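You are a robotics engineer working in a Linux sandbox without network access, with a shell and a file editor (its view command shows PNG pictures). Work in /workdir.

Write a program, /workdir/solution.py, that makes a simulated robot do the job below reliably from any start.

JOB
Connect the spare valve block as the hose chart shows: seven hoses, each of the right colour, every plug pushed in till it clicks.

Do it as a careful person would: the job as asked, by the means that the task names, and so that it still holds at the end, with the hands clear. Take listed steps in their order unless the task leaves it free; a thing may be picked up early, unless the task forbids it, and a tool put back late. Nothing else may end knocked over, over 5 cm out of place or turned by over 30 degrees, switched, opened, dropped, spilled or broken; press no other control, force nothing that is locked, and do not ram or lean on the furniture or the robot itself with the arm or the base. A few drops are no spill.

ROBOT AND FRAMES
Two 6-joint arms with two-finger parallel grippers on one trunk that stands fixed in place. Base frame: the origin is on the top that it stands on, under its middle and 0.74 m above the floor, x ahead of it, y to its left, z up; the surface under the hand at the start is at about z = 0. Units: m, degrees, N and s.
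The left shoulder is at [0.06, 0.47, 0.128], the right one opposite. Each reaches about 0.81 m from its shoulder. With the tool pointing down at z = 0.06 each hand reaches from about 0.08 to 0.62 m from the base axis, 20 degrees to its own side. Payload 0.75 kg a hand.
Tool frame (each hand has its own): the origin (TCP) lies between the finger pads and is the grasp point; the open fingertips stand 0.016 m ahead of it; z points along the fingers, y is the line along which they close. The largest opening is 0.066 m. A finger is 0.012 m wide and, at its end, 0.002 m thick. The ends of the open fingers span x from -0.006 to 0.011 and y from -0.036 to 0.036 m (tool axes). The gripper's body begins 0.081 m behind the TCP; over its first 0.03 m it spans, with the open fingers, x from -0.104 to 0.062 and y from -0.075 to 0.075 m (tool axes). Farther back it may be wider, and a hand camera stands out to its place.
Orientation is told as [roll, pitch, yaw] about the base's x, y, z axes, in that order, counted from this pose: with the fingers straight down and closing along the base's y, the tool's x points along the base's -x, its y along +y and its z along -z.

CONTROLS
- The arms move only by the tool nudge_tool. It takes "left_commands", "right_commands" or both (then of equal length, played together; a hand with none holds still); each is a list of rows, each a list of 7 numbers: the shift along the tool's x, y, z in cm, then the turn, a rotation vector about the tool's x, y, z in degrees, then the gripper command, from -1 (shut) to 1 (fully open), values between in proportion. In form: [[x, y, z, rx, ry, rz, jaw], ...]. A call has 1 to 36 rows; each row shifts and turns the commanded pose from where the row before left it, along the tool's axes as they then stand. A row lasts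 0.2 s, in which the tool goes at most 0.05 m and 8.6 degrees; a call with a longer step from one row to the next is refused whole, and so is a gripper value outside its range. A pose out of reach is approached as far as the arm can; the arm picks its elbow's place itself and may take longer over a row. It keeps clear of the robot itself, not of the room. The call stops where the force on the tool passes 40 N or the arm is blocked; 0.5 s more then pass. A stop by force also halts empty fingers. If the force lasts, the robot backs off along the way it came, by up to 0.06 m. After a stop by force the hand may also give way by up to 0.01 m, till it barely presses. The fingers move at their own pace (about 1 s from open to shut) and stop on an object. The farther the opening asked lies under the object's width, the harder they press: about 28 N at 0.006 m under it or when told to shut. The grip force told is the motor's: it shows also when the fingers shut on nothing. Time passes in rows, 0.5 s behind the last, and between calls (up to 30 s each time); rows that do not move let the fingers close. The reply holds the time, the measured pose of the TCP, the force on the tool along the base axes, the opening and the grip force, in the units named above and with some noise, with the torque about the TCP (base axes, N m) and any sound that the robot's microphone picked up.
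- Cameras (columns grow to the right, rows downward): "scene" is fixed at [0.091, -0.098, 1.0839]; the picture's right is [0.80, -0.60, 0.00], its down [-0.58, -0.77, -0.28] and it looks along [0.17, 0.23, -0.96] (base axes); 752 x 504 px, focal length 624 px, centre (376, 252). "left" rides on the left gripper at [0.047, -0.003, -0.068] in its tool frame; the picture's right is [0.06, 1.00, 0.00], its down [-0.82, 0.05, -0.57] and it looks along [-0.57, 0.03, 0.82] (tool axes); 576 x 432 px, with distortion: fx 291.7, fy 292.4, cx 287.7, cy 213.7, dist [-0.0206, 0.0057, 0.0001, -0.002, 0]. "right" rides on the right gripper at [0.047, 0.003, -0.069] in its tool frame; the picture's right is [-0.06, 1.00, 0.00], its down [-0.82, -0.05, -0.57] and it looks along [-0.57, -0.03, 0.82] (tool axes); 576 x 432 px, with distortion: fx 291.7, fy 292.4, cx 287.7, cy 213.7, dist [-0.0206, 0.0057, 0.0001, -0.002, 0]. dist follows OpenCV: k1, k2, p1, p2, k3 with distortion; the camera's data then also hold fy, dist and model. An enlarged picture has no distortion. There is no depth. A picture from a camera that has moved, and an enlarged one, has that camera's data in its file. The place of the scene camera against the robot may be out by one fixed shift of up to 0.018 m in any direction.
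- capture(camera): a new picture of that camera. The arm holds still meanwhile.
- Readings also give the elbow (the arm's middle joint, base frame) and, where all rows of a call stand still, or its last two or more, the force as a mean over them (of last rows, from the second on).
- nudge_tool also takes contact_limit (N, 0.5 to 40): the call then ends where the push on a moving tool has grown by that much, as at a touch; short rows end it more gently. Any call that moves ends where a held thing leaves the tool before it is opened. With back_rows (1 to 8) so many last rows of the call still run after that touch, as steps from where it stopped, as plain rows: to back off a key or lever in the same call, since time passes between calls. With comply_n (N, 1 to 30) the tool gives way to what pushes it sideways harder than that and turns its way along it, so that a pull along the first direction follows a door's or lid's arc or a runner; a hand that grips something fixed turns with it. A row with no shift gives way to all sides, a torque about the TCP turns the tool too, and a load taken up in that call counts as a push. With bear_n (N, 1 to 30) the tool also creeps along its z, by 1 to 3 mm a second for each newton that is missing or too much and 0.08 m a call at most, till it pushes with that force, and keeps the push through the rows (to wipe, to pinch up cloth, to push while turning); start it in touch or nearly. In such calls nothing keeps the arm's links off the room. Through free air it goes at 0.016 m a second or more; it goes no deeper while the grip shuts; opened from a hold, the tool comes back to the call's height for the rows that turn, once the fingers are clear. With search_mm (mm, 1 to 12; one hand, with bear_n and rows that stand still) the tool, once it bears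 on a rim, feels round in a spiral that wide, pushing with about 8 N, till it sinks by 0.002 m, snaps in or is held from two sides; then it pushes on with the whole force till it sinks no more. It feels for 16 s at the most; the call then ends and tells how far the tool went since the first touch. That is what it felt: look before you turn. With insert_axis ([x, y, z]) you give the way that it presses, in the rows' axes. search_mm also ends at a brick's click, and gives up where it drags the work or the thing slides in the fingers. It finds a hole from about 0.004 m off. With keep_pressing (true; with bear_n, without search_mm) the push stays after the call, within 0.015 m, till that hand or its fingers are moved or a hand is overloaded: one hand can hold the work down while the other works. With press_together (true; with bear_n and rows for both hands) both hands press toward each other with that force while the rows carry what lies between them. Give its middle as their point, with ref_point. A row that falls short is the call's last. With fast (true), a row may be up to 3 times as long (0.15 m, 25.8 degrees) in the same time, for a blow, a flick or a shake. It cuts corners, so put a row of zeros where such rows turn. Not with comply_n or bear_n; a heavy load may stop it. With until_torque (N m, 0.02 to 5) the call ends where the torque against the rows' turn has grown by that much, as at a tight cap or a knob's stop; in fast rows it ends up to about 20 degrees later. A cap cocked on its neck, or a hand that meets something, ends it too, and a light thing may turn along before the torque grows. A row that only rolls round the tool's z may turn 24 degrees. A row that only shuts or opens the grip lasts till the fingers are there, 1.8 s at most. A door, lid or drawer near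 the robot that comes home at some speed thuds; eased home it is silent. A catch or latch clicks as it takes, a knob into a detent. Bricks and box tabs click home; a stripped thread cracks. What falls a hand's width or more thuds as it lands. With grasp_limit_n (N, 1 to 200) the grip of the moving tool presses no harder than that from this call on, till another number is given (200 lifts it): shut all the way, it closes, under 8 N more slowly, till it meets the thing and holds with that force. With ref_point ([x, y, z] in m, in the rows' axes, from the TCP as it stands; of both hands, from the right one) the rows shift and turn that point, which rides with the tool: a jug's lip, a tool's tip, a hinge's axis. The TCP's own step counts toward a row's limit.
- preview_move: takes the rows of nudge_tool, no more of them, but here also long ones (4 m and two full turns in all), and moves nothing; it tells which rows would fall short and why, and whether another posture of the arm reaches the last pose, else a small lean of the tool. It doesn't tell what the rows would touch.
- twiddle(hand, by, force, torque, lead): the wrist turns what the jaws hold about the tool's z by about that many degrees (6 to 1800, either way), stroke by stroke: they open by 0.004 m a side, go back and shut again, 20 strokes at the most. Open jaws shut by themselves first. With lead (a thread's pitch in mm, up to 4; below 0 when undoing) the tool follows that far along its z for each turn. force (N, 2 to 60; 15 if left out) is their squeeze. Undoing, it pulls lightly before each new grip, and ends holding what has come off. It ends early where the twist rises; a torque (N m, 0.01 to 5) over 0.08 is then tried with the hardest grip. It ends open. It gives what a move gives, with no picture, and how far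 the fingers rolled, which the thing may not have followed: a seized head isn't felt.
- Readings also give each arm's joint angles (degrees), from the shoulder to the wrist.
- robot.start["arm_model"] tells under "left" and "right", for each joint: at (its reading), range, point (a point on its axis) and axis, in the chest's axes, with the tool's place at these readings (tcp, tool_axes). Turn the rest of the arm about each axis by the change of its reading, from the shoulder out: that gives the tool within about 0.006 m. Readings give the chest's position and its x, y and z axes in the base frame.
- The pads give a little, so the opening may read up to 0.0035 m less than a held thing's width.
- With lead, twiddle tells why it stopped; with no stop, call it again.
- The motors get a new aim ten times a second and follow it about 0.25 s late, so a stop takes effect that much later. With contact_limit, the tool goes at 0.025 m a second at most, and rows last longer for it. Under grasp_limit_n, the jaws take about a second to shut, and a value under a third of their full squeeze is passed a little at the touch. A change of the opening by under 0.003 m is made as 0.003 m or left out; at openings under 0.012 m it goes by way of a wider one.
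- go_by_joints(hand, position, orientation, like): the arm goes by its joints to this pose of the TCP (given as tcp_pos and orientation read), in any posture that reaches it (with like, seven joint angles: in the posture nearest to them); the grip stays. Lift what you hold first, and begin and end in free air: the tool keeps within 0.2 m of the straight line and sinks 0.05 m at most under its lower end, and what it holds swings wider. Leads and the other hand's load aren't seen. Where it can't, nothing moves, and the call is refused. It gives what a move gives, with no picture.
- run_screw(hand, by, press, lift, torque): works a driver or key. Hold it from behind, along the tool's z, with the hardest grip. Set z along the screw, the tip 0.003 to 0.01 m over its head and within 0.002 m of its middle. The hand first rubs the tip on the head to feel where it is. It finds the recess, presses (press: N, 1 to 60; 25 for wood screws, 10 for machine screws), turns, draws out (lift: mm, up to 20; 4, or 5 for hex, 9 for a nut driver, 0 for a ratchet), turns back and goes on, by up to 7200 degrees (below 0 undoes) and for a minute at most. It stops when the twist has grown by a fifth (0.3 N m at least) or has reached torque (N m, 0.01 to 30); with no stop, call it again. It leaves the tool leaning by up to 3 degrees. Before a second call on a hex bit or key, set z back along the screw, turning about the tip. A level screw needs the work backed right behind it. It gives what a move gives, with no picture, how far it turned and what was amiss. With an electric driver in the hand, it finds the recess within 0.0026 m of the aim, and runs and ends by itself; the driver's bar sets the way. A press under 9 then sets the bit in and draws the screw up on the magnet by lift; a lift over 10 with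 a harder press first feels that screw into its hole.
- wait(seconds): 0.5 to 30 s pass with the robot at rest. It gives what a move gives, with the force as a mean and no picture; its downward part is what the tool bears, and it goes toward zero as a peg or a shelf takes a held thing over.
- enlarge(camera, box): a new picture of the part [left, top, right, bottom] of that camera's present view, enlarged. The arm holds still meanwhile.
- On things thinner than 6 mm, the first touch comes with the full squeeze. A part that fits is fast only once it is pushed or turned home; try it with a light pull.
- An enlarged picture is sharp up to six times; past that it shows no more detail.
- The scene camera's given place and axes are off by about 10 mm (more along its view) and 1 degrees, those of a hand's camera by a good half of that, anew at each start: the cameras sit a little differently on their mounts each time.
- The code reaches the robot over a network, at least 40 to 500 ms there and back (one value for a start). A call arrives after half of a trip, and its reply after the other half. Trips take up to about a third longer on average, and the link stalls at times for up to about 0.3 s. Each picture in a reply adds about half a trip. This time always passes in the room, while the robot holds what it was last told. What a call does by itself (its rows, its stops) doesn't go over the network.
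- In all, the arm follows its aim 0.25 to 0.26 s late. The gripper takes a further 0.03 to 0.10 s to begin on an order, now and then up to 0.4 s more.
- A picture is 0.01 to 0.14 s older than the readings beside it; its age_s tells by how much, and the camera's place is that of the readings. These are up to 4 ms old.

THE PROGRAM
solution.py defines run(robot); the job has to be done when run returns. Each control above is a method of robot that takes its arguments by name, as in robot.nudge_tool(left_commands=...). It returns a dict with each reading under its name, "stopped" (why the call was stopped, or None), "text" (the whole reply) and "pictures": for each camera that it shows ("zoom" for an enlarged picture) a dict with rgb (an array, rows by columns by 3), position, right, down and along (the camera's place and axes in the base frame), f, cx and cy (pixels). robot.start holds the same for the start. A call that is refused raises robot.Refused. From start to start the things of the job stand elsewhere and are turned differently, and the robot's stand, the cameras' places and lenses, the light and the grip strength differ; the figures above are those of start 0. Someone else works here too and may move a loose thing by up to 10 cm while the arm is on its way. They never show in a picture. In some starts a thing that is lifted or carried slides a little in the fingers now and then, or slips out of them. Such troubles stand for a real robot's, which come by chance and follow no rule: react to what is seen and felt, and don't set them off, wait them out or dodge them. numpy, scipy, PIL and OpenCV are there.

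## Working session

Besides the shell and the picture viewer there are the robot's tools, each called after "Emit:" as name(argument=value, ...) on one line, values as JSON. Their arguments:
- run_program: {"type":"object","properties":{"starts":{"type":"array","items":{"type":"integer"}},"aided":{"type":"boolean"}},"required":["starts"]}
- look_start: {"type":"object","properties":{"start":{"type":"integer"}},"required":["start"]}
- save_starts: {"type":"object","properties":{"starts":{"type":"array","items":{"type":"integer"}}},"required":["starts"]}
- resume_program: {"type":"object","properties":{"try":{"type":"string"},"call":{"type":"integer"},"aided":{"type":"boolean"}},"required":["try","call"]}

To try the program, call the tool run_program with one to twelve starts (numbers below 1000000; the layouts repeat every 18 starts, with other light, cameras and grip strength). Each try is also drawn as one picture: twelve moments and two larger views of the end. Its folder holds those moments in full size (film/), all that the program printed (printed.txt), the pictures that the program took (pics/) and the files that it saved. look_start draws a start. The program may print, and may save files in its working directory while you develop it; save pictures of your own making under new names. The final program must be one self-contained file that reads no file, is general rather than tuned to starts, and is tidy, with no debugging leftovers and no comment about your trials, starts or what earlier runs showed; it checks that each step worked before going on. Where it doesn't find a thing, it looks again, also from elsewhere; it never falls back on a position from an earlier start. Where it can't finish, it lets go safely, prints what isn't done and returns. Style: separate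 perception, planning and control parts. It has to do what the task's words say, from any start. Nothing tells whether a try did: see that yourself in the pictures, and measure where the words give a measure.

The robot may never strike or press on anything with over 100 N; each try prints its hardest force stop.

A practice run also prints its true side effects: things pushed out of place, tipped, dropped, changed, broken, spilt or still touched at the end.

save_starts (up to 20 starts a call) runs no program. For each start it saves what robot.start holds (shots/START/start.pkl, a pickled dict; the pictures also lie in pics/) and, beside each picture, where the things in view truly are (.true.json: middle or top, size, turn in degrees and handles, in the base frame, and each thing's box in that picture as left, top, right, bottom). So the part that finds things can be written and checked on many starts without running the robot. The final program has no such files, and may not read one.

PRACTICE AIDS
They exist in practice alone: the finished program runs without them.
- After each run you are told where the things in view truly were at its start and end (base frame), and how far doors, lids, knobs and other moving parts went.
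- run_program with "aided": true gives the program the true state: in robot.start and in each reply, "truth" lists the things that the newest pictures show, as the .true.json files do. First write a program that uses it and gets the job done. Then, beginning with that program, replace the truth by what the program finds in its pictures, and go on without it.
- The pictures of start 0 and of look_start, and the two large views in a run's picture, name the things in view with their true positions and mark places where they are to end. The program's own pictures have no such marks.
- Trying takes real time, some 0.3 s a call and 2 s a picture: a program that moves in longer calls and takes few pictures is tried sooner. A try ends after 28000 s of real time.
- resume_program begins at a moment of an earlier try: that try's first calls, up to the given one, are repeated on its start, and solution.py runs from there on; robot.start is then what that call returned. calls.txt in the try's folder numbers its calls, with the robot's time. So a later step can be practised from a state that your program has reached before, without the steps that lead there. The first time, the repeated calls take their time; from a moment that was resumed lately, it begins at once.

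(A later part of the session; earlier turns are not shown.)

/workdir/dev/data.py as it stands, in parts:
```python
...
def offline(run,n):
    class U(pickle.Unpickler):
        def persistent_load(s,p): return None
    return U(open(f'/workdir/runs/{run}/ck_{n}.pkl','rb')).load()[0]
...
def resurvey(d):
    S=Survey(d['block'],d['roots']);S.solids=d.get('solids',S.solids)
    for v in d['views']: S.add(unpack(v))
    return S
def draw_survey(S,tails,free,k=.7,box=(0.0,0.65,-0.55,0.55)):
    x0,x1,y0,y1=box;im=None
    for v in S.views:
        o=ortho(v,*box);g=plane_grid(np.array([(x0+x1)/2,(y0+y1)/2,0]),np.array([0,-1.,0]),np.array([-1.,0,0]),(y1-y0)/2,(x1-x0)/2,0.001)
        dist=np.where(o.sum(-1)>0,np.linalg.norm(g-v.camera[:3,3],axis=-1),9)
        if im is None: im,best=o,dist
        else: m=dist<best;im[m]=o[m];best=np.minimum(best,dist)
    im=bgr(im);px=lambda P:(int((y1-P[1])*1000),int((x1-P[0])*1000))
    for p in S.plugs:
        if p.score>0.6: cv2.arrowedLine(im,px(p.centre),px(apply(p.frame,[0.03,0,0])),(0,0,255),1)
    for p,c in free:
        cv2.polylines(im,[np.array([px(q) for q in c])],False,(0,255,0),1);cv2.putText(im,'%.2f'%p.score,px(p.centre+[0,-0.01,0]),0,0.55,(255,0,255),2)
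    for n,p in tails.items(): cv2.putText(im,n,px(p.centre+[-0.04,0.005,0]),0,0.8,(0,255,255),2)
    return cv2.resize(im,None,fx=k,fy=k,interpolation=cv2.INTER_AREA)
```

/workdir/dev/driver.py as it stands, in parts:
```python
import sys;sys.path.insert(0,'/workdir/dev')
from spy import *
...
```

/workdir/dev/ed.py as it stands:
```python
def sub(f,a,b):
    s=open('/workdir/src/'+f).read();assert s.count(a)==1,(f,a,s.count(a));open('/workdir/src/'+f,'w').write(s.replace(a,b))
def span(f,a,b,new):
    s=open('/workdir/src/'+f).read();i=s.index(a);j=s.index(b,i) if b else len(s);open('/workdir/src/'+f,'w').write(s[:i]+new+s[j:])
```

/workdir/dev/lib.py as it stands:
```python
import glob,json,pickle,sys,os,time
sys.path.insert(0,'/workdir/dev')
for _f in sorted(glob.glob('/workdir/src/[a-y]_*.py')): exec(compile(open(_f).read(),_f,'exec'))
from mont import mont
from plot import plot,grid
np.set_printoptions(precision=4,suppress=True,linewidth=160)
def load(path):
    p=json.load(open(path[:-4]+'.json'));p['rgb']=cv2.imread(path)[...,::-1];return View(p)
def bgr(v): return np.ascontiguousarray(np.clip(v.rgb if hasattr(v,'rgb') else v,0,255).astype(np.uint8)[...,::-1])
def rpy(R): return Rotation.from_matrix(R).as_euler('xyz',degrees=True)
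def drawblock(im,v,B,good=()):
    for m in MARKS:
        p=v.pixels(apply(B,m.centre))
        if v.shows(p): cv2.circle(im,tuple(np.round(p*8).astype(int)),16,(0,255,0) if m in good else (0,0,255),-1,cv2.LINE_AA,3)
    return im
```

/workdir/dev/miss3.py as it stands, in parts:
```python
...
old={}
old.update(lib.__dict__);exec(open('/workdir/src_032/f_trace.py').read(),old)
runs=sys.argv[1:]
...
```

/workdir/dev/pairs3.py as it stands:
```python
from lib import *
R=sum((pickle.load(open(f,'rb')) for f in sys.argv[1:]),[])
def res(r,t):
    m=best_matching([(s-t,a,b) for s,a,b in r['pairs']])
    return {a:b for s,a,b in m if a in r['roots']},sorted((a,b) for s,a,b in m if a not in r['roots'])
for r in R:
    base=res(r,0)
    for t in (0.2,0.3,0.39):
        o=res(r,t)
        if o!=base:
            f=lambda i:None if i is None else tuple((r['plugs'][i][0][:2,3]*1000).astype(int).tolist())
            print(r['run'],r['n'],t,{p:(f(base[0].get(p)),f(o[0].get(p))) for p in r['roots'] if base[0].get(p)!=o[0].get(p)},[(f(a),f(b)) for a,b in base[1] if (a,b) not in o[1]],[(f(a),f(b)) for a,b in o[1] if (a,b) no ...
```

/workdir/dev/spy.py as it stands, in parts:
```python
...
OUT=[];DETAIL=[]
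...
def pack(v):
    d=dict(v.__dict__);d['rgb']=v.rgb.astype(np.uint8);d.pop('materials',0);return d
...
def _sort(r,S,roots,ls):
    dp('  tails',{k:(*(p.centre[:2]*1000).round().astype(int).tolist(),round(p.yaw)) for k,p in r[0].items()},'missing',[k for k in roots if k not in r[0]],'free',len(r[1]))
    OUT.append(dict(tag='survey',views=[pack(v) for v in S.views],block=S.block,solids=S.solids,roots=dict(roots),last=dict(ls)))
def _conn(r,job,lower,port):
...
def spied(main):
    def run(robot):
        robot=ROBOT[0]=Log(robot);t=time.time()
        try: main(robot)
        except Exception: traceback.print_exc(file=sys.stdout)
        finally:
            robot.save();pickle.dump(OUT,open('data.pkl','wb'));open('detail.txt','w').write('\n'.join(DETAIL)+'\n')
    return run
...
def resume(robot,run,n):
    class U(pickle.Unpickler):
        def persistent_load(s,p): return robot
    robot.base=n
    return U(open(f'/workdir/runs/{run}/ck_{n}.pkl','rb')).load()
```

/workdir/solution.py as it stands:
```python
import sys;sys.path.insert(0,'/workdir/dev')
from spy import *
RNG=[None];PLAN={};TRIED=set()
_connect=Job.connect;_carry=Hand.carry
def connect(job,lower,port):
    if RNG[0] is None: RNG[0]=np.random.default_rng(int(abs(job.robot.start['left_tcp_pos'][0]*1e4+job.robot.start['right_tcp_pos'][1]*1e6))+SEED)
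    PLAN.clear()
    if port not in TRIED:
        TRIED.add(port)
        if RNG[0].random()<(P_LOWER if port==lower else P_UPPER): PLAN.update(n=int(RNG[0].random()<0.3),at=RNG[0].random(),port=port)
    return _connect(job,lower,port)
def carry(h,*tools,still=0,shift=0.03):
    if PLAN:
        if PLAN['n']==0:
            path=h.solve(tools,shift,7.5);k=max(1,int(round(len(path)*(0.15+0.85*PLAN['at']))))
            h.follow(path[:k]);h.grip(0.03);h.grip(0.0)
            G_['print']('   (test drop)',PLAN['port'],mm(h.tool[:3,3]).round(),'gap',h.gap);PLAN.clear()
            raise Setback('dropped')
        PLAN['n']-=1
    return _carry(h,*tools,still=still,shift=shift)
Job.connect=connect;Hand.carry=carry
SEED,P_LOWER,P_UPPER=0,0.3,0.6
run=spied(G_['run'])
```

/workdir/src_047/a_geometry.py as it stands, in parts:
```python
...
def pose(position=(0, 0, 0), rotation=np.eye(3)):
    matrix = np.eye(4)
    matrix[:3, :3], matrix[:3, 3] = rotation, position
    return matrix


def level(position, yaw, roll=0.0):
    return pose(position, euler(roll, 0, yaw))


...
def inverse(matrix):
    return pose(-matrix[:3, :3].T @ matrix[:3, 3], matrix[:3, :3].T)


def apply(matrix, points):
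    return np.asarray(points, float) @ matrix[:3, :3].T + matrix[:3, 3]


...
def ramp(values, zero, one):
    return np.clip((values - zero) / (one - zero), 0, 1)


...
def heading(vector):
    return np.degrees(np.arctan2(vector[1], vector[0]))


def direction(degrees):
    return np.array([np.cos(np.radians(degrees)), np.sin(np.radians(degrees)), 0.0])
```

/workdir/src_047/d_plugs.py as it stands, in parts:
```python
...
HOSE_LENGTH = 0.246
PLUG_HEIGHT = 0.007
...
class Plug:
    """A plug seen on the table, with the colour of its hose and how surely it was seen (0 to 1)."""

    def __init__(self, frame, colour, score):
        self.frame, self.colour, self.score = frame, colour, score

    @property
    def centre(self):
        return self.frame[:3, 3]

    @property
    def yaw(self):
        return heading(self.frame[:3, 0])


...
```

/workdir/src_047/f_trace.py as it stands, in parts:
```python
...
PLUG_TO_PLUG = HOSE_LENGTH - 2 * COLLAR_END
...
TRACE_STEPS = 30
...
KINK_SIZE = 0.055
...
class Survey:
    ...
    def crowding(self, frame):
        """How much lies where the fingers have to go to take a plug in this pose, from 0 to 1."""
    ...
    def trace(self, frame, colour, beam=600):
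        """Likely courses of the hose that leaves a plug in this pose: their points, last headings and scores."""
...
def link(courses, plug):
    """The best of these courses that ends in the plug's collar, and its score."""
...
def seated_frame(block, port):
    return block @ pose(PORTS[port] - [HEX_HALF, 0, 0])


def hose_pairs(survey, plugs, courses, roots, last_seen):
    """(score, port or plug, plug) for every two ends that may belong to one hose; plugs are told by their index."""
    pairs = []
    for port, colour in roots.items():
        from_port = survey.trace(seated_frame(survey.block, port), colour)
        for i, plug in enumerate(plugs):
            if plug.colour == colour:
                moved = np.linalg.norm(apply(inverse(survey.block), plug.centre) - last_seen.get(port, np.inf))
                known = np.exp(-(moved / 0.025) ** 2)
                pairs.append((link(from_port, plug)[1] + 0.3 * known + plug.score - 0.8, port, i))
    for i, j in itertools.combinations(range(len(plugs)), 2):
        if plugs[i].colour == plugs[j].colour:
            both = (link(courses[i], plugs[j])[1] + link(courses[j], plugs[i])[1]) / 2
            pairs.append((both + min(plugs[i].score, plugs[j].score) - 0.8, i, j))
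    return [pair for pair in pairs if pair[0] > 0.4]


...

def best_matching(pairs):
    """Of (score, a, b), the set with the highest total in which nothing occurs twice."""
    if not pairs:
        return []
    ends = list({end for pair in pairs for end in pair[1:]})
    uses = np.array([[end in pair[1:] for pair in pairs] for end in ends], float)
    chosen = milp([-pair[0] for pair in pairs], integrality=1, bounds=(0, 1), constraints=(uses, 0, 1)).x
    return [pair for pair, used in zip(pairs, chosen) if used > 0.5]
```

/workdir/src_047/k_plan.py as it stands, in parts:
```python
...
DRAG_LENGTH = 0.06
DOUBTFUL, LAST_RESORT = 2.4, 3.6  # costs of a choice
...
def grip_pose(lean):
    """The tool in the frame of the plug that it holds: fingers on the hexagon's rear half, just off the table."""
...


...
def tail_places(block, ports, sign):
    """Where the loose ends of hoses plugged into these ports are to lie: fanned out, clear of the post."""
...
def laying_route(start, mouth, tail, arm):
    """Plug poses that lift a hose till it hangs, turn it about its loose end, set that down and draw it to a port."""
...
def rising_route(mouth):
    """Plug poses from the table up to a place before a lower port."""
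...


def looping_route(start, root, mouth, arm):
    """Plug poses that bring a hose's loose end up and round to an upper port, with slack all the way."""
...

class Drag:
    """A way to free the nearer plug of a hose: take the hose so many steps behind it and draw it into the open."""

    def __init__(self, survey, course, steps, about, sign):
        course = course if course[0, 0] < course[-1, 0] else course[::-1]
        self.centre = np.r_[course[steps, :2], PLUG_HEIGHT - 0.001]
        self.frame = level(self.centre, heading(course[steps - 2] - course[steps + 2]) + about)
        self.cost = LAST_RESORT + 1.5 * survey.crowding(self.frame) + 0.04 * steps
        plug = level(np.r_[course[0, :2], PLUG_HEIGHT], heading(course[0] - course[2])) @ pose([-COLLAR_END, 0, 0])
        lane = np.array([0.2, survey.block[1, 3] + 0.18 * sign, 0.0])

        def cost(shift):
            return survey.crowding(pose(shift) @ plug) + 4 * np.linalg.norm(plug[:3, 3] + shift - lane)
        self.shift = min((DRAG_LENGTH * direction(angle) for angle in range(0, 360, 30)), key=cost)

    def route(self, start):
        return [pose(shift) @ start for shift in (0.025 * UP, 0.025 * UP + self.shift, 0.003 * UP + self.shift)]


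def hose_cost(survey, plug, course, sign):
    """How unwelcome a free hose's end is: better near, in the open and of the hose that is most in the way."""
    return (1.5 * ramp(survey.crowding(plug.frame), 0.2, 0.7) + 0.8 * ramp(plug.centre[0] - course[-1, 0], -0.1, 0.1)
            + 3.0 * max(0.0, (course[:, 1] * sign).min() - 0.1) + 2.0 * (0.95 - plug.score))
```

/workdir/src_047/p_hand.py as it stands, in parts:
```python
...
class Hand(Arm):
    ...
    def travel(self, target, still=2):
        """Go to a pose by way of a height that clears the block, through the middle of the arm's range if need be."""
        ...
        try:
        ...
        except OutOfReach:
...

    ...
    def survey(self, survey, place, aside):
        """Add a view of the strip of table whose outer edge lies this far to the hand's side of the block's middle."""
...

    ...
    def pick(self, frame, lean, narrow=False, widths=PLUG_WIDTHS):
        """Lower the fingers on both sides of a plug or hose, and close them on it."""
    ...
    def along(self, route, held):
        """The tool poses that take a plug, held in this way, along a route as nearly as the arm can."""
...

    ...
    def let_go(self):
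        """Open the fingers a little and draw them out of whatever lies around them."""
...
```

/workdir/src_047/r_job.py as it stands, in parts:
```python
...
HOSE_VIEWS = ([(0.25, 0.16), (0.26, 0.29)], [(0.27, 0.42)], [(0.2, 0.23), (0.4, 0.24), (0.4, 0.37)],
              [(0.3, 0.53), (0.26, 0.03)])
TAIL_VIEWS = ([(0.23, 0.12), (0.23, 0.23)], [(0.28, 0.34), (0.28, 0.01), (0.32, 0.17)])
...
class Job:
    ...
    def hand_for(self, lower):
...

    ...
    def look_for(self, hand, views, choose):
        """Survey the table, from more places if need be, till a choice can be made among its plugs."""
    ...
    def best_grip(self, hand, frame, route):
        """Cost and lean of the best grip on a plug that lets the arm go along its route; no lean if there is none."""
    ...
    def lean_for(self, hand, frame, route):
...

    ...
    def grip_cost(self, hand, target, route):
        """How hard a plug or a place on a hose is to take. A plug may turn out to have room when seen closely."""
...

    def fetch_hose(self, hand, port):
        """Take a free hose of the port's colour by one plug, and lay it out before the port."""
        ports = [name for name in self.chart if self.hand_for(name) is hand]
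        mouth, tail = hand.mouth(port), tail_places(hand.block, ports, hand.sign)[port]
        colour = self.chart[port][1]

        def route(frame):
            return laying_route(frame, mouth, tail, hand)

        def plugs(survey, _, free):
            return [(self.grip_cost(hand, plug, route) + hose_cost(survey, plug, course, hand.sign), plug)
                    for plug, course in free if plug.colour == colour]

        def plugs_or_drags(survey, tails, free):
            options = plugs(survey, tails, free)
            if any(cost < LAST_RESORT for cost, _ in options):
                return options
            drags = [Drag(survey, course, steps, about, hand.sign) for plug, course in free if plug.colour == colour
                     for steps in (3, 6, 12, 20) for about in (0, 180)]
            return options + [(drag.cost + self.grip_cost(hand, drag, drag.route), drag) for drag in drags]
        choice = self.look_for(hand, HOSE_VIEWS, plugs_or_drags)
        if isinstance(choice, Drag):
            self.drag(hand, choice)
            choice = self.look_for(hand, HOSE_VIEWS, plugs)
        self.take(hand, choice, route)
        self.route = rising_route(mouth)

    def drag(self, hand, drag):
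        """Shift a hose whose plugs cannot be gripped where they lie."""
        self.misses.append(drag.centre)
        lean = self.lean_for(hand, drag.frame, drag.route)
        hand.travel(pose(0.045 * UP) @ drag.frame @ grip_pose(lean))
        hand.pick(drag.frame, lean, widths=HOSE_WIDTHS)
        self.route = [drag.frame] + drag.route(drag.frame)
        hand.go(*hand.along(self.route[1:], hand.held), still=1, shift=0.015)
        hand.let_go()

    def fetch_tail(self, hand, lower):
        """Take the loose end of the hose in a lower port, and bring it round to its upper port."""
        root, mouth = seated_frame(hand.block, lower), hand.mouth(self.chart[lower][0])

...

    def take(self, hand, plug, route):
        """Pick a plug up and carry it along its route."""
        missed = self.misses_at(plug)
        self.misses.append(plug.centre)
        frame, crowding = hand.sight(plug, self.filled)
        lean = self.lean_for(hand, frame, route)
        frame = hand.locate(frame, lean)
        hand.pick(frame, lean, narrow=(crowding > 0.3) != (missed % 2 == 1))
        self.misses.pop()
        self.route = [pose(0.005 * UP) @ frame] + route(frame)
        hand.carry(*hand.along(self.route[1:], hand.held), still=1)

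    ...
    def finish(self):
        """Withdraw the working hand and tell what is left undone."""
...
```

```bash
cd /workdir/dev; cat > /tmp/e1.py <<'EOF'
import sys;sys.path.insert(0,'/workdir/dev')
from ed import *
sub('d_plugs.py','''    """A plug seen on the table, with the colour of its hose and how surely it was seen (0 to 1)."""

    def __init__(self, frame, colour, score):
        self.frame, self.colour, self.score = frame, colour, score
''','''    """A plug, with the colour of its hose and how surely it was seen (0 to 1).

    Once its hose has been followed, `course` holds the points of that, and `root` its other plug if it is in a port.
    """

    def __init__(self, frame, colour, score):
        self.frame, self.colour, self.score = frame, colour, score
        self.course, self.root = None, None
''')
sub('d_plugs.py','''    @property
    def yaw(self):
''','''    @property
    def collar(self):
        return apply(self.frame, [COLLAR_END, 0, 0])

    @property
    def yaw(self):
''')
span('f_trace.py','def hose_pairs','def best_matching','''def hose_pairs(survey, plugs, courses, seated, last_seen):
    """(score, port or plug, plug) for every two ends that may belong to one hose; plugs are told by their index."""
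    pairs = []
    for port, root in seated.items():
        from_port = survey.trace(root.frame, root.colour)
        for i, plug in enumerate(plugs):
            if plug.colour == root.colour:
                moved = np.linalg.norm(apply(inverse(survey.block), plug.centre) - last_seen.get(port, np.inf))
                known = np.exp(-(moved / 0.025) ** 2)
                pairs.append((link(from_port, plug)[1] + 0.3 * known + plug.score, port, i))
    for i, j in itertools.combinations(range(len(plugs)), 2):
        if plugs[i].colour == plugs[j].colour:
            both = (link(courses[i], plugs[j])[1] + link(courses[j], plugs[i])[1]) / 2
            pairs.append((both + min(plugs[i].score, plugs[j].score), i, j))
    return [(score - 1.1, a, b) for score, a, b in pairs if score > 1.2]


def tails_by_elimination(seated, singles):
    """Match left-over plugs to the ports whose hoses are too kinked to follow, where that leaves no doubt."""
    pairs = []
    for (port, root), (i, plug) in itertools.product(seated.items(), enumerate(singles)):
        gap = np.linalg.norm((plug.course - root.collar)[:, :2], axis=1).min()
        if plug.colour == root.colour and gap < KINK_SIZE:
            pairs.append((1 - (gap / KINK_SIZE) ** 2, port, i))
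    chosen = {port: i for _, port, i in best_matching(pairs)}
    return {port: singles[i] for port, i in chosen.items()
            if all(other in chosen and j in chosen.values() for _, other, j in pairs if other == port or j == i)}


def sort_plugs(survey, roots, last_seen):
    """Returns the loose ends of the hoses in the ports `roots` (port: colour) by port, and the ends of free hoses."""
    plugs = [plug for plug in survey.plugs if plug.score > 0.6]
    seated = {port: Plug(seated_frame(survey.block, port), colour, 1.0) for port, colour in roots.items()}
    courses = [survey.trace(plug.frame, plug.colour) for plug in plugs]
    ends, partners = seated | dict(enumerate(plugs)), {}
    for _, a, b in best_matching(hose_pairs(survey, plugs, courses, seated, last_seen)):
        partners[a], partners[b] = b, a
    tails = {port: plugs[partners[port]] for port in seated if port in partners}
    unmatched = {port: root for port, root in seated.items() if port not in tails}
    free, singles = [], []
    for i, (plug, (paths, _, scores)) in enumerate(zip(plugs, courses)):
        plug.course = link(courses[i], ends[partners[i]])[0] if i in partners else paths[np.argmax(scores)]
        if i in partners and partners[i] not in seated:
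            free.append(plug)
        elif i not in partners and plug.score > 0.72 and plug.score + scores.max() > 1.3:
            tied = any(root.colour == plug.colour and np.linalg.norm(plug.centre - root.centre) < PLUG_TO_PLUG + 0.02
                       for root in unmatched.values())
            (singles if tied else free).append(plug)
    tails |= tails_by_elimination(unmatched, singles)
    for port, plug in tails.items():
        plug.root = seated[port]
    return tails, free


''')
span('k_plan.py','class Drag:',None,'''class Drag:
    """A way to free the loose or the nearer plug of a hose: take the hose so many steps behind it and draw it aside."""

    def __init__(self, survey, plug, steps, about, sign):
        course = plug.course if plug.root or plug.course[0, 0] < plug.course[-1, 0] else plug.course[::-1]
        self.centre = np.r_[course[steps, :2], PLUG_HEIGHT - 0.001]
        self.frame = level(self.centre, heading(course[steps - 2] - course[steps + 2]) + about)
        self.cost = LAST_RESORT + 1.5 * survey.crowding(self.frame) + 0.04 * steps
        end = level(np.r_[course[0, :2], PLUG_HEIGHT], heading(course[0] - course[2])) @ pose([-COLLAR_END, 0, 0])
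        lane = np.array([0.2, survey.block[1, 3] + 0.18 * sign, 0.0])
        leash = HOSE_LENGTH * (1 - steps / TRACE_STEPS) - 0.01

        def cost(shift):
            pull = max(0.0, np.linalg.norm(self.centre + shift - plug.root.collar) - leash) if plug.root else 0.0
            return survey.crowding(pose(shift) @ end) + 4 * np.linalg.norm(end[:3, 3] + shift - lane) + 200 * pull
        self.shift = min((DRAG_LENGTH * direction(angle) for angle in range(0, 360, 30)), key=cost)

    def route(self, start):
        return [pose(shift) @ start for shift in (0.025 * UP, 0.025 * UP + self.shift, 0.003 * UP + self.shift)]


def hose_cost(survey, plug, sign):
    """How unwelcome a free hose's end is: better near, in the open and of the hose that is most in the way."""
    farther, aside = plug.centre[0] - plug.course[-1, 0], (plug.course[:, 1] * sign).min()
    return (1.5 * ramp(survey.crowding(plug.frame), 0.2, 0.7) + 0.8 * ramp(farther, -0.1, 0.1)
            + 3.0 * max(0.0, aside - 0.1) + 2.0 * (0.95 - plug.score))
''')
span('r_job.py','    def fetch_hose','    def take(','''    def fetch_hose(self, hand, port):
        """Take a free hose of the port's colour by one plug, and lay it out before the port."""
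        ports = [name for name in self.chart if self.hand_for(name) is hand]
        mouth, tail = hand.mouth(port), tail_places(hand.block, ports, hand.sign)[port]

        def wanted(survey, _, free):
            return [(hose_cost(survey, plug, hand.sign), plug) for plug in free if plug.colour == self.chart[port][1]]
        self.fetch(hand, HOSE_VIEWS, wanted, lambda frame: laying_route(frame, mouth, tail, hand))
        self.route = rising_route(mouth)

    def fetch_tail(self, hand, lower):
        """Take the loose end of the hose in a lower port, and bring it round to its upper port."""
        root, mouth = seated_frame(hand.block, lower), hand.mouth(self.chart[lower][0])

        def wanted(_, tails, __):
            return [(0.0, tails[lower])] if lower in tails else []
        self.fetch(hand, TAIL_VIEWS, wanted, lambda frame: looping_route(frame, root, mouth, hand))

    def fetch(self, hand, views, wanted, route):
        """Carry the best of the wanted plugs along a route; if none can be gripped, shift a hose first."""
        def plugs(*sight):
            return [(cost + self.grip_cost(hand, plug, route), plug) for cost, plug in wanted(*sight)]

        def plugs_or_drags(survey, tails, free):
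            options = plugs(survey, tails, free)
            if any(cost < LAST_RESORT for cost, _ in options):
                return options
            drags = [Drag(survey, plug, steps, about, hand.sign) for _, plug in options
                     for steps in (3, 6, 12, 20) for about in (0, 180)]
            return options + [(drag.cost + self.grip_cost(hand, drag, drag.route), drag) for drag in drags]
        choice = self.look_for(hand, views, plugs_or_drags)
        if isinstance(choice, Drag):
            self.drag(hand, choice)
            choice = self.look_for(hand, views, plugs)
        self.take(hand, choice, route)

    def drag(self, hand, drag):
        """Shift a hose whose plugs cannot be gripped where they lie."""
        self.misses.append(drag.centre)
        lean = self.lean_for(hand, drag.frame, drag.route)
        hand.travel(pose(0.045 * UP) @ drag.frame @ grip_pose(lean))
        hand.pick(drag.frame, lean, widths=HOSE_WIDTHS)
        self.route = [drag.frame] + drag.route(drag.frame)
        hand.go(*hand.along(self.route[1:], hand.held), still=1, shift=0.015)
        hand.let_go()

''')
EOF
python /tmp/e1.py; grep -n "COLLAR_END" ../src/*.py | head -3; awk 'length>120' ../src/*.py; cat /tmp/pc.log; cat exp.py | head -50; cat driver.py
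```

```text
../src/d_plugs.py:71:        return apply(self.frame, [COLLAR_END, 0, 0])
../src/e_fit.py:7:COLLAR_END, COLLAR_RADIUS = -0.0165, 0.00573
../src/e_fit.py:29:    rear = radius < np.where(x > COLLAR_END, COLLAR_RADIUS, HOSE_RADIUS)
038_start30 19
038_start31 33
038_start32 48
from lib import *
from kin import Log
def TP(p,r=0,pi=0,y=0): return pose(p,euler(r,pi,y)@TOOL_DOWN)
def show(a,tag=''):
    T=a.tool;print(tag,a.reply['time_s'],T[:3,3],rpy(T[:3,:3]@TOOL_DOWN).round(1),'F',a.force,'gap',a.gap,a.reply['stopped'],extra(a.reply))
def extra(o): return [l for l in o['text'].split('\n') if not l.startswith(('left_','right_','time_s','chest','left joints','right joints','truth'))]
def calibrate(A,verbose=False):
    s=A.sign;c=Calibration(A);log=[]
    for p,e in [([0.24,0.10,0.16],[0,-50,-22]),([0.22,0.03,0.14],[0,-45,0]),([0.22,-0.02,0.14],[-10,-30,0])]:
        A.move(TP([p[0],p[1]*s,p[2]],e[0]*s,e[1],e[2]*s),shift=0.045,degrees=8,still=2);v=A.look();r=find_block(v)
        log.append(len(r[1]) if r else 0)
        if r: break
    c.add(v,r[0])
    for p,e in [([-0.14,0.15,0.09],[0,-20,-40]),([-0.11,0.06,0.14],[0,-8,0]),([-0.09,0.03,0.08],[-20,-35,0]),([-0.12,0.05,0.06],[10,-40,20])]:
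        for dy in (0,0.02,0.04,0.06,0.08):
            try: path=A.solve([c.block@TP([p[0],(p[1]+dy)*s,p[2]],e[0]*s,e[1],e[2]*s)],0.045,8)
            except OutOfReach: continue
            if path[-1][2]>np.radians(40): break
        A.follow(path,still=2);v=A.look()
        g=inverse(v.camera)@c.block;r=track_block(v,g)
        if r and len(r[1])>=12:
            d=difference(r[0],g);log.append((len(r[1]),round(np.linalg.norm(d[:3])*1000,1)));c.add(v,r[0])
        else: log.append(None)
    c.log=log
    if verbose: print(A.side,log,'offs',np.degrees(A.offsets).round(1),'mount',A.mount_error,'block',c.block[:3,3],rpy(c.block[:3,:3]))
    return c
def plugs(o): return [t for t in o['truth'] if t['name']=='hose plug'] if isinstance(o['truth'],list) else [t for t in o['truth']['things'] if t['name']=='hose plug']
def state(*a): pickle.dump(a,open('state.pkl','wb'))
def grasp_pose(P,yaw,lean=22,back=0.006): return pose(P,euler(0,0,yaw))@pose([-back,0,0])@TP([0,0,0],0,-lean,0)@pose([0,0,-0.011])
def truth(o):
    t=o['truth'];t=t if isinstance(t,list) else t['things']
    return [(x['centre'],x['yaw'],x['tilt']) for x in t if x['name']=='hose plug']
def scene(robot,P,r=120):
    sc=View(robot.start['pictures']['scene']) if 'scene' in robot.start['pictures'] else robot.sc
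    p=sc.pixels(apply(inverse(sc.reported),P))
    return robot.enlarge(camera='scene',box=[max(0,int(p[0]-r)),max(0,int(p[1]-r*.67)),min(752,int(p[0]+r)),min(504,int(p[1]+r*.67))])
def restore(robot,d):
    A=Arm.__new__(Arm);A.__dict__.update(d);A.robot=robot;return A
def keep(A): return {k:v for k,v in A.__dict__.items() if k!='robot'}
def near(o,P):
    t=truth(o);return min(t,key=lambda x:np.linalg.norm(np.array(x[0])-P)) if t else None
def snd(o): return [l[:90] for l in extra(o) if 'stops so far' not in l]
def line(a,tag=''):
    T=a.tool;print(tag,(T[:3,3]*1000).round(1),rpy(T[:3,:3]@TOOL_DOWN).round(1),'F',a.force,'gap',a.gap,snd(a.reply))
import sys;sys.path.insert(0,'/workdir/dev')
from spy import *
run=spied(G_['run'])
```

```bash
cd /workdir/dev; python - <<'EOF'
s=open('spy.py').read()
s=s.replace("    OUT.append(dict(tag='survey',views=[pack(v) for v in S.views]","    for v in S.views:\n        if '_p' not in v.__dict__: v._p=pack(v)\n    if sum(d['tag']=='survey' for d in OUT)<45: OUT.append(dict(tag='survey',views=[v._p for v in S.views]")
open('spy.py','w').write(s)
EOF
cat > resumer.py <<'EOF'
import sys;sys.path.insert(0,'/workdir/dev')
from spy import *
RUN,N,STEPS='047_start59',921,[('4','B')]*3+[('2','A')]*2
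def main(robot):
    job,=resume(robot,RUN,N)
    for lower,port in STEPS:
        if port not in job.home: job.connect(lower,port)
    job.finish()
run=spied(main)
EOF
cp resumer.py ../solution.py
cat > t26.py <<'EOF'
from data import *
for run,ck,n,port in (('047_start59',921,187,'4'),('047_start60',849,173,'1')):
    job=offline(run,ck);hand=job.hands[0]
    d=pickle.load(open(f'/workdir/runs/{run}/data.pkl','rb'))[n];S=resurvey(d)
    tails,free=sort_plugs(S,d['roots'],d['last']);p=tails[port]
    print(run,p.centre,p.yaw,p.course[[0,3,6,12,20,30]].round(3).tolist(),p.root.collar)
    for steps in (3,6,12,20):
        for about in (0,180):
            g=Drag(S,p,steps,about,1);print(steps,about,g.centre,round(g.cost,2),g.shift,job.best_grip(hand,g.frame,g.route))
EOF
python t26.py
```

```text
047_start59 [ 0.0663 -0.0056  0.007 ] 180.0 [[0.083, -0.006, 0.007], [0.107, -0.006, 0.007], [0.132, -0.007, 0.006], [0.18, -0.017, 0.004], [0.244, -0.026, 0.003], [0.325, -0.02, 0.003]] [ 0.3216 -0.0195  0.0338]
3 0 [ 0.1074 -0.0056  0.006 ] 3.72 [0.03  0.052 0.   ] (np.float64(0.2), 30.0)
3 180 [ 0.1074 -0.0056  0.006 ] 3.72 [0.03  0.052 0.   ] (2.4, None)
6 0 [ 0.1319 -0.0069  0.006 ] 3.84 [0.03  0.052 0.   ] (np.float64(0.0), 22.0)
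6 180 [ 0.1319 -0.0069  0.006 ] 3.84 [0.03  0.052 0.   ] (2.4, None)
12 0 [ 0.1798 -0.0171  0.006 ] 4.08 [0.03  0.052 0.   ] (np.float64(0.0), 22.0)
12 180 [ 0.1798 -0.0171  0.006 ] 4.08 [0.03  0.052 0.   ] (np.float64(0.1), 14.0)
20 0 [ 0.2443 -0.026   0.006 ] 4.99 [0.03  0.052 0.   ] (np.float64(0.4735400822048942), 14.0)
20 180 [ 0.2443 -0.026   0.006 ] 4.41 [0.03  0.052 0.   ] (np.float64(0.0), 22.0)
047_start60 [0.0788 0.0348 0.007 ] -172.50000000000003 [[0.095, 0.037, 0.007], [0.12, 0.04, 0.007], [0.144, 0.043, 0.006], [0.193, 0.04, 0.004], [0.258, 0.038, 0.003], [0.34, 0.038, 0.003]] [0.3387 0.0413 0.0338]
3 0 [0.1195 0.0402 0.006 ] 3.72 [0.052 0.03  0.   ] (np.float64(0.0), 22.0)
3 180 [0.1195 0.0402 0.006 ] 3.72 [0.052 0.03  0.   ] (2.4, None)
6 0 [0.1439 0.0434 0.006 ] 4.99 [0.052 0.03  0.   ] (np.float64(0.0), 22.0)
6 180 [0.1439 0.0434 0.006 ] 4.85 [0.052 0.03  0.   ] (np.float64(1.294007519384362), 14.0)
12 0 [0.1928 0.0395 0.006 ] 4.12 [0.052 0.03  0.   ] (np.float64(0.0), 22.0)
12 180 [0.1928 0.0395 0.006 ] 4.08 [0.052 0.03  0.   ] (np.float64(0.0), 22.0)
20 0 [0.2578 0.0378 0.006 ] 4.41 [0.052 0.03  0.   ] (np.float64(0.2593154417044947), 14.0)
20 180 [0.2578 0.0378 0.006 ] 4.44 [0.052 0.03  0.   ] (np.float64(0.0), 22.0)
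```

Emit:
resume_program(try="047_start59", call=921)

```text
start 59: the program ran to its end; ended at 1978 s after 135 calls; force stops 10, the hardest at 40 N; side effects: none; picture: runs/048_start59/film.png
truly, at the start (base frame, m): blue air hose middle [0.281, 0.275, 0.004]; hose plug middle [0.414, 0.32, 0.007], turned -72.0 degrees; blue air hose middle [0.419, 0.23, 0.004]; hose plug middle [0.278, 0.23, 0.007], turned -90.0 degrees; hose plug middle [0.56, 0.228, 0.007], turned -91.0 degrees; blue air hose middle [0.283, 0.152, 0.007]; hose plug middle [0.407, 0.219, 0.007], turned -65.0 degrees; blue air hose middle [0.354, 0.174, 0.004]; hose plug middle [0.216, 0.201, 0.007], turned -105.0 degrees; hose plug middle [0.495, 0.165, 0.007], turned -89.0 degrees; black air hose middle [0.418, -0.23, 0.004]; hose plug middle [0.277, -0.218, 0.007], turned -94.0 degrees; hose plug middle [0.557, -0.25, 0.007], turned -99.0 degrees; black air hose middle [0.254, -0.243, 0.01]; hose plug middle [0.356, -0.339, 0.026], turned -134.0 degrees; red air hose middle [0.35, -0.282, 0.004]
truly, at the end (base frame, m): blue air hose middle [0.306, 0.042, 0.067]; hose plug middle [0.349, 0.087, 0.034], turned 90.0 degrees; hose plug middle [0.404, 0.019, 0.1], turned -89.0 degrees; blue air hose middle [0.305, 0.064, 0.071]; hose plug middle [0.349, 0.053, 0.034], turned 89.0 degrees; hose plug middle [0.404, 0.087, 0.1], turned -90.0 degrees; blue air hose middle [0.306, 0.015, 0.071]; hose plug middle [0.349, -0.015, 0.034], turned 89.0 degrees; hose plug middle [0.403, 0.053, 0.1], turned -84.0 degrees; blue air hose middle [0.305, -0.01, 0.072]; hose plug middle [0.349, 0.019, 0.034], turned 89.0 degrees; hose plug middle [0.403, -0.015, 0.1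], turned -88.0 degrees; black air hose middle [0.305, -0.055, 0.067]; hose plug middle [0.404, -0.049, 0.1], turned 90.0 degrees; hose plug middle [0.349, -0.083, 0.034], turned -90.0 degrees; black air hose middle [0.307, -0.094, 0.065]
Done: 1-C blue, 2-A blue, 3-D blue, 4-B blue, 5-G black, 6-E black, 7-F red.
```

```bash
cd /workdir; grep -vE "fit q|press|ring" runs/048_start59/detail.txt | cut -c1-200 | head -60; cat /tmp/pc.log; sed -i "s/^RUN,N,STEPS=.*/RUN,N,STEPS='047_start60',849,[('1','C')]*5+[('4','B')]*3+[('2','A')]*2/" dev/resumer.py; cp dev/resumer.py solution.py
```

```text
  tails {'2': (76, 111, 158), '4': (66, -6, 180)} missing [] free 0
  tails {'2': (76, 111, 158), '4': (66, -6, 180)} missing [] free 2
  chose DRAG [131.4  -6.9   6. ] [30. 52.  0.]
   creep err [ 2.  -0.3  1.2] [-0.1 -0.2  0.1] F [ 2.9  0.2 10.3]
  tails {'2': (75, 111, 158), '4': (90, 84, 150)} missing [] free 0
  chose blue [89.8 84.   7. ] 150 score 0.94
  loose [93.1 83.3  7. ] [  0.   0. 150.] flat
  crowding 0.89
   creep err [ 1.2  0.3 -1.1] [ 0.2 -0.3  0.2] F [ 1.3 -9.3 -4. ]
   tip [-17.6  -1.4  -2.2] collar [-58.6  -1.2   3.1] clicked False
   creep err [ 0.1 -0.4 -0.4] [-0.   0.   0.2] F [-7.6 14.6 -0.4]
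   tip [ 5.9  0.1 -0. ] collar [-35.4  -0.6   0.9] clicked False
   tip [ 6.4  0.2 -0.4] collar [-34.7  -3.2   2.5] clicked False
   creep err [0.2 0.2 0.6] [0.1 0.  0. ] F [-9.8 16.6 -2.8]
   creep err [-1.1 -0.9  0.2] [-0.2  0.2  0.2] F [-10.8  17.   -3.6]
   stop: stopped in row 2 (left hand): the force on the tool passed its limit at 40 N (the readings are from after the 
   tip [13.1  0.2 -0.7] collar [-28.2  -0.4   1.8] clicked True
== B home call 998 t 1875.6
  tails {'2': (74, 112, 158)} missing [] free 0
  chose blue [ 74.2 111.8   7. ] 158 score 0.89
  loose [ 73.9 110.9   7. ] [  0.   0. 158.] flat
  crowding 0.04
   creep err [-0.4  0.2 -0.7] [ 0.2 -0.2  0.2] F [ 3.1 -7.3 -4.3]
   tip [-21.3   0.7  -0.6] collar [-62.6   0.6   0.5] clicked False
   creep err [-0.2 -0.  -0.2] [0.1 0.1 0.1] F [-8.7 13.4 -2.9]
   tip [ 6.4 -0.  -0.3] collar [-34.9  -0.3   1.2] clicked False
   tip [ 7.   0.4 -0.3] collar [-34.2  -1.8   1. ] clicked False
   creep err [-2.8  1.7  1.1] [-0.1 -0.   0.2] F [-8.4 14.6 -2.9]
   creep err [-2.  -0.5 -0.6] [-0.   0.3  0.2] F [-8.8 11.  -2.5]
   stop: stopped in row 2 (left hand): the force on the tool passed its limit at 40 N (the readings are from after the 
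   tip [13.8  0.1 -0.6] collar [-27.5  -0.1   0.7] clicked True
== A home call 1055 t 1973.9
!! Done: 1-C blue, 2-A blue, 3-D blue, 4-B blue, 5-G black, 6-E black, 7-F red.
038_start30 19
038_start31 33
038_start32 48
038_start33 62
038_start34 77
038_start35 92
038_start36 108
038_start37 123
038_start38 140
038_start39 155
038_start40 170
038_start41 185
046_start52 201
046_start54 217
046_start55 234
046_start56 252
046_start57 270
046_start58 285
046_start59 301
046_start60 320
046_start61 334
046_start62 356
046_start63 371
046_start64 385
```

Emit:
resume_program(try="047_start60", call=849)

```text
start 60: the program ran to its end; ended at 1493 s after 227 calls; force stops 5, the hardest at 40 N; side effects: none; picture: runs/049_start60/film.png
truly, at the start (base frame, m): blue air hose middle [0.322, 0.28, 0.004]; hose plug middle [0.186, 0.242, 0.007], turned -74.0 degrees; hose plug middle [0.458, 0.318, 0.007], turned -74.0 degrees; blue air hose middle [0.295, 0.184, 0.004]; hose plug middle [0.154, 0.181, 0.007], turned -89.0 degrees; hose plug middle [0.436, 0.188, 0.007], turned -88.0 degrees; blue air hose middle [0.354, 0.169, 0.004]; hose plug middle [0.214, 0.157, 0.007], turned -82.0 degrees; hose plug middle [0.495, 0.172, 0.007], turned -90.0 degrees; blue air hose middle [0.31, 0.105, 0.004]; hose plug middle [0.17, 0.093, 0.007], turned -85.0 degrees; hose plug middle [0.451, 0.116, 0.007], turned -85.0 degrees; black air hose middle [0.379, -0.212, 0.007]; hose plug middle [0.243, -0.248, 0.007], turned -75.0 degrees; hose plug middle [0.516, -0.177, 0.008], turned -76.0 degrees; black air hose middle [0.432, -0.299, 0.004]
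truly, at the end (base frame, m): blue air hose middle [0.209, 0.038, 0.019]; hose plug middle [0.349, 0.037, 0.034], turned 91.0 degrees; hose plug middle [0.07, 0.034, 0.008], turned 104.0 degrees; blue air hose middle [0.213, 0.03, 0.016]; hose plug middle [0.349, 0.003, 0.034], turned 89.0 degrees; hose plug middle [0.086, 0.086, 0.007], turned 60.0 degrees; blue air hose middle [0.274, -0.059, 0.061]; hose plug middle [0.346, -0.09, 0.079], turned 129.0 degrees; hose plug middle [0.349, -0.031, 0.034], turned -90.0 degrees; blue air hose middle [0.212, -0.039, 0.018]; hose plug middle [0.349, -0.065, 0.034], turned 89.0 degrees; hose plug middle [0.083, 0.012, 0.007], turned 63.0 degrees; black air hose middle [0.306, -0.145, 0.066]; hose plug middle [0.403, -0.167, 0.101], turned 91.0 degrees; black air hose middle [0.304, -0.106, 0.068]; hose plug middle [0.349, -0.133, 0.034], turned 91.0 degrees
port C: the fingers did not get down to their place
port C: the fingers did not get down to their place
port C: the fingers did not get down to their place
port C: the fingers did not get down to their place
port C: the fingers did not get down to their place
port B: the fingers did not get down to their place
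port B: the fingers did not get down to their place
port B: the fingers did not get down to their place
port A: the fingers did not get down to their place
port A: the fingers did not get down to their place
Not done: no plug is home in port A, B, C, D.
```

```bash
cd /workdir; grep -vE "fit q|press|ring" runs/049_start60/detail.txt | cut -c1-200 | head -90; cd dev; python pairs3.py /tmp/pc.pkl
```

```text
  tails {'1': (79, 35, -173), '2': (98, 87, 150), '4': (97, 11, 158)} missing ['3'] free 0
  tails {'1': (79, 35, -173), '2': (97, 86, 150), '4': (97, 11, 158)} missing ['3'] free 0
  chose blue [78.9 34.7  7. ] -173 score 0.83
  loose [84.2 36.4  7. ] [   0.    0. -172.] flat
  crowding 0.94
   creep err [-1.5 -1.8 11.7] [ 0.1 -0.2  0.1] F [ 0.6 -3.   6.2]
!! port C: the fingers did not get down to their place
== C FAILED call 873 t 1182.1
  tails {'1': (79, 35, -173), '2': (98, 86, 150), '3': (331, -145, -30), '4': (97, 11, 158)} missing [] free 0
  tails {'1': (79, 35, -173), '2': (98, 86, 150), '3': (331, -145, -30), '4': (97, 11, 158)} missing [] free 0
  chose blue [78.9 35.4  7. ] -173 score 0.83
  loose [82.3 34.8  7. ] [   0.    0. -172.] flat
  crowding 0.73
   creep err [-0.7 -2.1 11.4] [ 0.2 -0.  -0.2] F [ 0.8 -2.4  5.4]
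!! port C: the fingers did not get down to their place
== C FAILED call 897 t 1216.6
  tails {'1': (79, 35, -173), '2': (99, 85, 150), '3': (335, -145, -30), '4': (97, 11, 158)} missing [] free 0
  tails {'1': (79, 35, -173), '2': (96, 86, 150), '3': (335, -145, -30), '4': (97, 11, 158)} missing [] free 0
  chose DRAG [120.2  40.6   6. ] [52. 30.  0.]
   creep err [-1.6 -2.1 12.7] [ 0.4 -0.2  0.1] F [ 1.4 -2.8  5.6]
!! port C: the fingers did not get down to their place
== C FAILED call 917 t 1247.0
  tails {'1': (79, 35, -173), '2': (96, 87, 150), '3': (331, -145, -30), '4': (97, 11, 158)} missing [] free 0
  tails {'1': (79, 35, -173), '2': (95, 87, 150), '3': (331, -145, -30), '4': (98, 10, 158)} missing [] free 0
  chose DRAG [192.7  38.8   6. ] [52. 30.  0.]
   creep err [-0.4 -1.  11.6] [ 0.3 -0.5 -0.4] F [ 0.1 -2.   5.4]
!! port C: the fingers did not get down to their place
== C FAILED call 937 t 1278.0
  tails {'1': (79, 35, -173), '2': (99, 86, 150), '3': (331, -145, -30), '4': (97, 11, 158)} missing [] free 0
  tails {'1': (79, 35, -173), '2': (97, 86, 150), '3': (331, -145, -30), '4': (96, 11, 158)} missing [] free 0
  chose blue [79.1 35.4  7. ] -173 score 0.83
  loose [80.8 35.3  7. ] [   0.    0. -172.] flat
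  crowding 0.78
   creep err [-1.1 -1.2 12. ] [ 0.3 -0.1 -0.1] F [ 1.2 -2.8  5.2]
!! port C: the fingers did not get down to their place
== C FAILED call 961 t 1313.2
  tails {'1': (79, 35, -173), '2': (96, 87, 150), '3': (335, -145, -30), '4': (97, 11, 158)} missing [] free 0
  tails {'1': (79, 35, -173), '2': (95, 87, 150), '3': (335, -145, -30), '4': (97, 11, 158)} missing [] free 0
  chose blue [97.3 10.7  7. ] 158 score 0.85
  loose [97.9 10.4  7. ] [  0.   0. 158.] flat
  crowding 0.28
   creep err [-1.9 -1.   9.6] [ 0.4 -0.  -0.1] F [ 1.4 -4.9  6. ]
!! port B: the fingers did not get down to their place
== B FAILED call 985 t 1348.3
  tails {'1': (80, 36, -173), '2': (98, 85, 150), '3': (334, -146, -30), '4': (98, 10, 158)} missing [] free 0
  tails {'1': (80, 36, -173), '2': (96, 86, 150), '3': (334, -146, -30), '4': (98, 10, 158)} missing [] free 0
  chose blue [97.9 10.4  7. ] 158 score 0.86
  loose [95.8 12.1  7. ] [  0.   0. 158.] flat
  crowding 0.42
   creep err [-1.5 -0.5 10.9] [ 0.5 -0.2 -0. ] F [ 0.8 -5.   6.3]
!! port B: the fingers did not get down to their place
== B FAILED call 1009 t 1384.2
  tails {'1': (79, 35, -173), '2': (99, 85, 150), '3': (333, -145, -30), '4': (97, 11, 158)} missing [] free 0
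  tails {'1': (79, 35, -173), '2': (96, 86, 150), '3': (333, -145, -30), '4': (97, 11, 158)} missing [] free 0
  chose blue [97.1 11.1  7. ] 158 score 0.85
  loose [96.7 11.7  7. ] [  0.   0. 158.] flat
  crowding 0.36
   creep err [-1.1 -1.5 11.1] [ 0.2 -0.1  0. ] F [ 0.6 -3.9  4.9]
!! port B: the fingers did not get down to their place
== B FAILED call 1033 t 1422.0
  tails {'1': (78, 35, -173), '2': (98, 85, 150), '3': (334, -145, -30), '4': (96, 11, 158)} missing [] free 0
  chose blue [97.7 85.4  7. ] 150 score 0.93
  loose [99.7 86.1  7. ] [  0.   0. 150.] flat
  crowding 0.02
   creep err [-1.4 -0.7 12. ] [ 0.1 -0.5 -0.2] F [ 0.1 -4.1  5.6]
!! port A: the fingers did not get down to their place
== A FAILED call 1051 t 1449.9
  tails {'1': (81, 35, -173), '2': (96, 87, 150), '3': (337, -147, -30), '4': (99, 9, 158)} missing [] free 0
  tails {'1': (79, 34, -173), '2': (96, 87, 150), '3': (337, -147, -30), '4': (99, 9, 158)} missing [] free 0
  chose blue [96.2 86.5  7. ] 150 score 0.93
  loose [100.4  85.4   7. ] [  0.   0. 150.] flat
  crowding 0.02
   creep err [-1.1 -2.1 12.5] [ 0.2 -0.4 -0.2] F [ 0.2 -4.   5.7]
!! port A: the fingers did not get down to their place
== A FAILED call 1075 t 1486.3
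!! Not done: no plug is home in port A, B, C, D.
```

View /workdir/runs/049_start60/film.png

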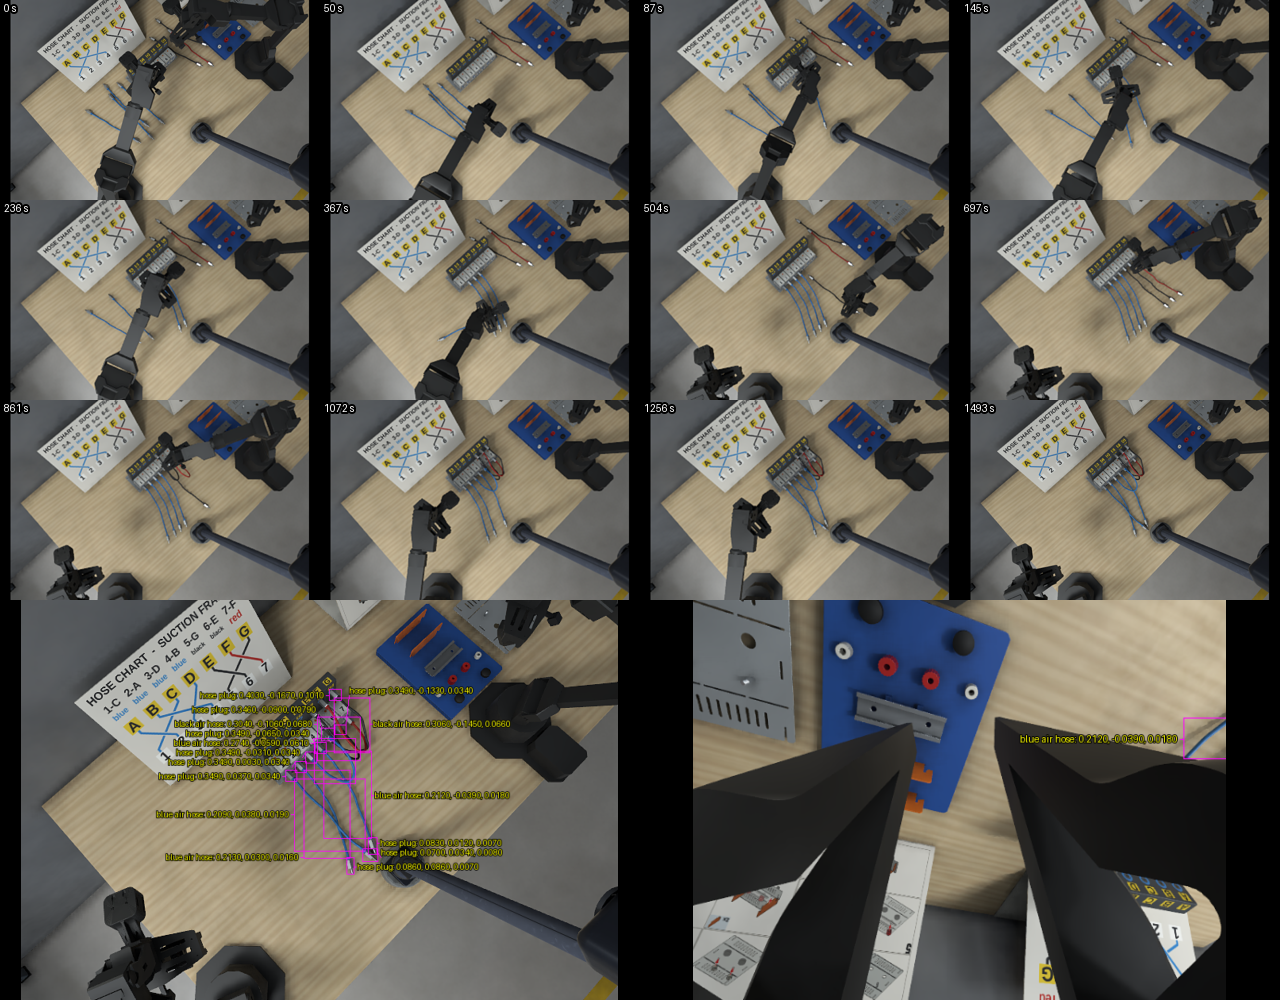

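```bash
cd /workdir; cat dev/kin.py | head -60; sed -n 838,856p runs/047_start60/calls.txt | cut -c1-200; ls runs/047_start60 | grep -v ck_; cat dev/jl.py
```

```text
import numpy as np, pickle, atexit
from scipy.spatial.transform import Rotation as Rot
J6=[0,1,3,4,5,6]
class Kin:
    def __init__(s,start,name):
        m=start['arm_model'][name]
        s.at=np.radians(m['at'])[J6]; s.pt=np.array(m['point'])[J6]+start['chest position']
        ax=np.array(m['axis'])[J6]; s.ax=ax/np.linalg.norm(ax,axis=1)[:,None]
        s.tcp=np.array(m['tcp'])+start['chest position']; s.R=Rot.from_matrix(np.array(m['tool_axes']).T).as_matrix()
        s.rng=np.radians(m['range'])[J6]
    def fk(s,q,jac=False):
        R=np.eye(3);t=np.zeros(3);A=[];P=[]
        for i in range(6):
            A.append(R@s.ax[i]);P.append(R@s.pt[i]+t)
            Ri=Rot.from_rotvec(s.ax[i]*(q[i]-s.at[i])).as_matrix()
            t=t+R@(s.pt[i]-Ri@s.pt[i]);R=R@Ri
        p=R@s.tcp+t
        if not jac: return p,R@s.R
        A=np.array(A);P=np.array(P)
        return p,R@s.R,np.vstack([np.cross(A,p-P).T,A.T])
    def ik(s,p,R,q):
        q=np.array(q,float)
        for _ in range(50):
            pp,RR,J=s.fk(q,True)
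            e=np.r_[p-pp,Rot.from_matrix(R@RR.T).as_rotvec()]
            if np.abs(e).max()<1e-7: break
            d=np.linalg.solve(J.T@J+1e-6*np.eye(6),J.T@e)
            q+=d*min(1,0.3/np.abs(d).max())
        return q
class Log:
    def __init__(s,robot):
        s._r=robot;s.log=[('start',{},s.strip(robot.start))];s.start=robot.start;s.Refused=robot.Refused
    @staticmethod
    def strip(o):
        o=dict(o);o['pictures']={c:{k:v for k,v in p.items() if k!='rgb'} for c,p in o.get('pictures',{}).items()};return o
    def __getattr__(s,n):
        def f(**k):
            o=getattr(s._r,n)(**k);s.log.append((n,k,s.strip(o)));return o
        return f
    def save(s): pickle.dump(s.log,open('log.pkl','wb'))
838 1135.1 s nudge_tool
839 1136.1 s nudge_tool
840 1137.1 s nudge_tool
841 1138.1 s nudge_tool
842 1139.1 s nudge_tool
843 1139.9 s nudge_tool
844 1142.0 s nudge_tool
845 1143.2 s nudge_tool
846 1144.4 s nudge_tool
847 1145.4 s nudge_tool
848 1146.6 s nudge_tool
849 1148.2 s nudge_tool
850 1151.8 s nudge_tool
851 1151.9 s capture
852 1154.1 s nudge_tool
853 1154.2 s capture
854 1157.0 s nudge_tool
855 1157.1 s capture
856 1159.9 s nudge_tool
calls.txt
data.pkl
detail.txt
film
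film.png
log.pkl
pics
printed.txt
solution.py
from lib import *
run,side,lo,hi=sys.argv[1],sys.argv[2],int(sys.argv[3]),int(sys.argv[4])
L=pickle.load(open(f'/workdir/runs/{run}/log.pkl','rb'))
for n in range(lo,hi+1):
    c,k,o=L[n]
    if c in('capture','enlarge'): print(n,c);continue
    rows=k.get(side+'_commands',[])
    print(n,c[:5],len(rows),'shift',np.round(np.sum(rows,0)[:6],1) if rows else '', 'pos',np.round(np.array(o[side+'_tcp_pos'])*1000,1),'q',np.delete(o[side+'_joint angles'],2),'F',o[side+'_force'],'gap',round(o[side+'_finger_gap']*1000,1),(o['stopped'] or '')[:60])
```

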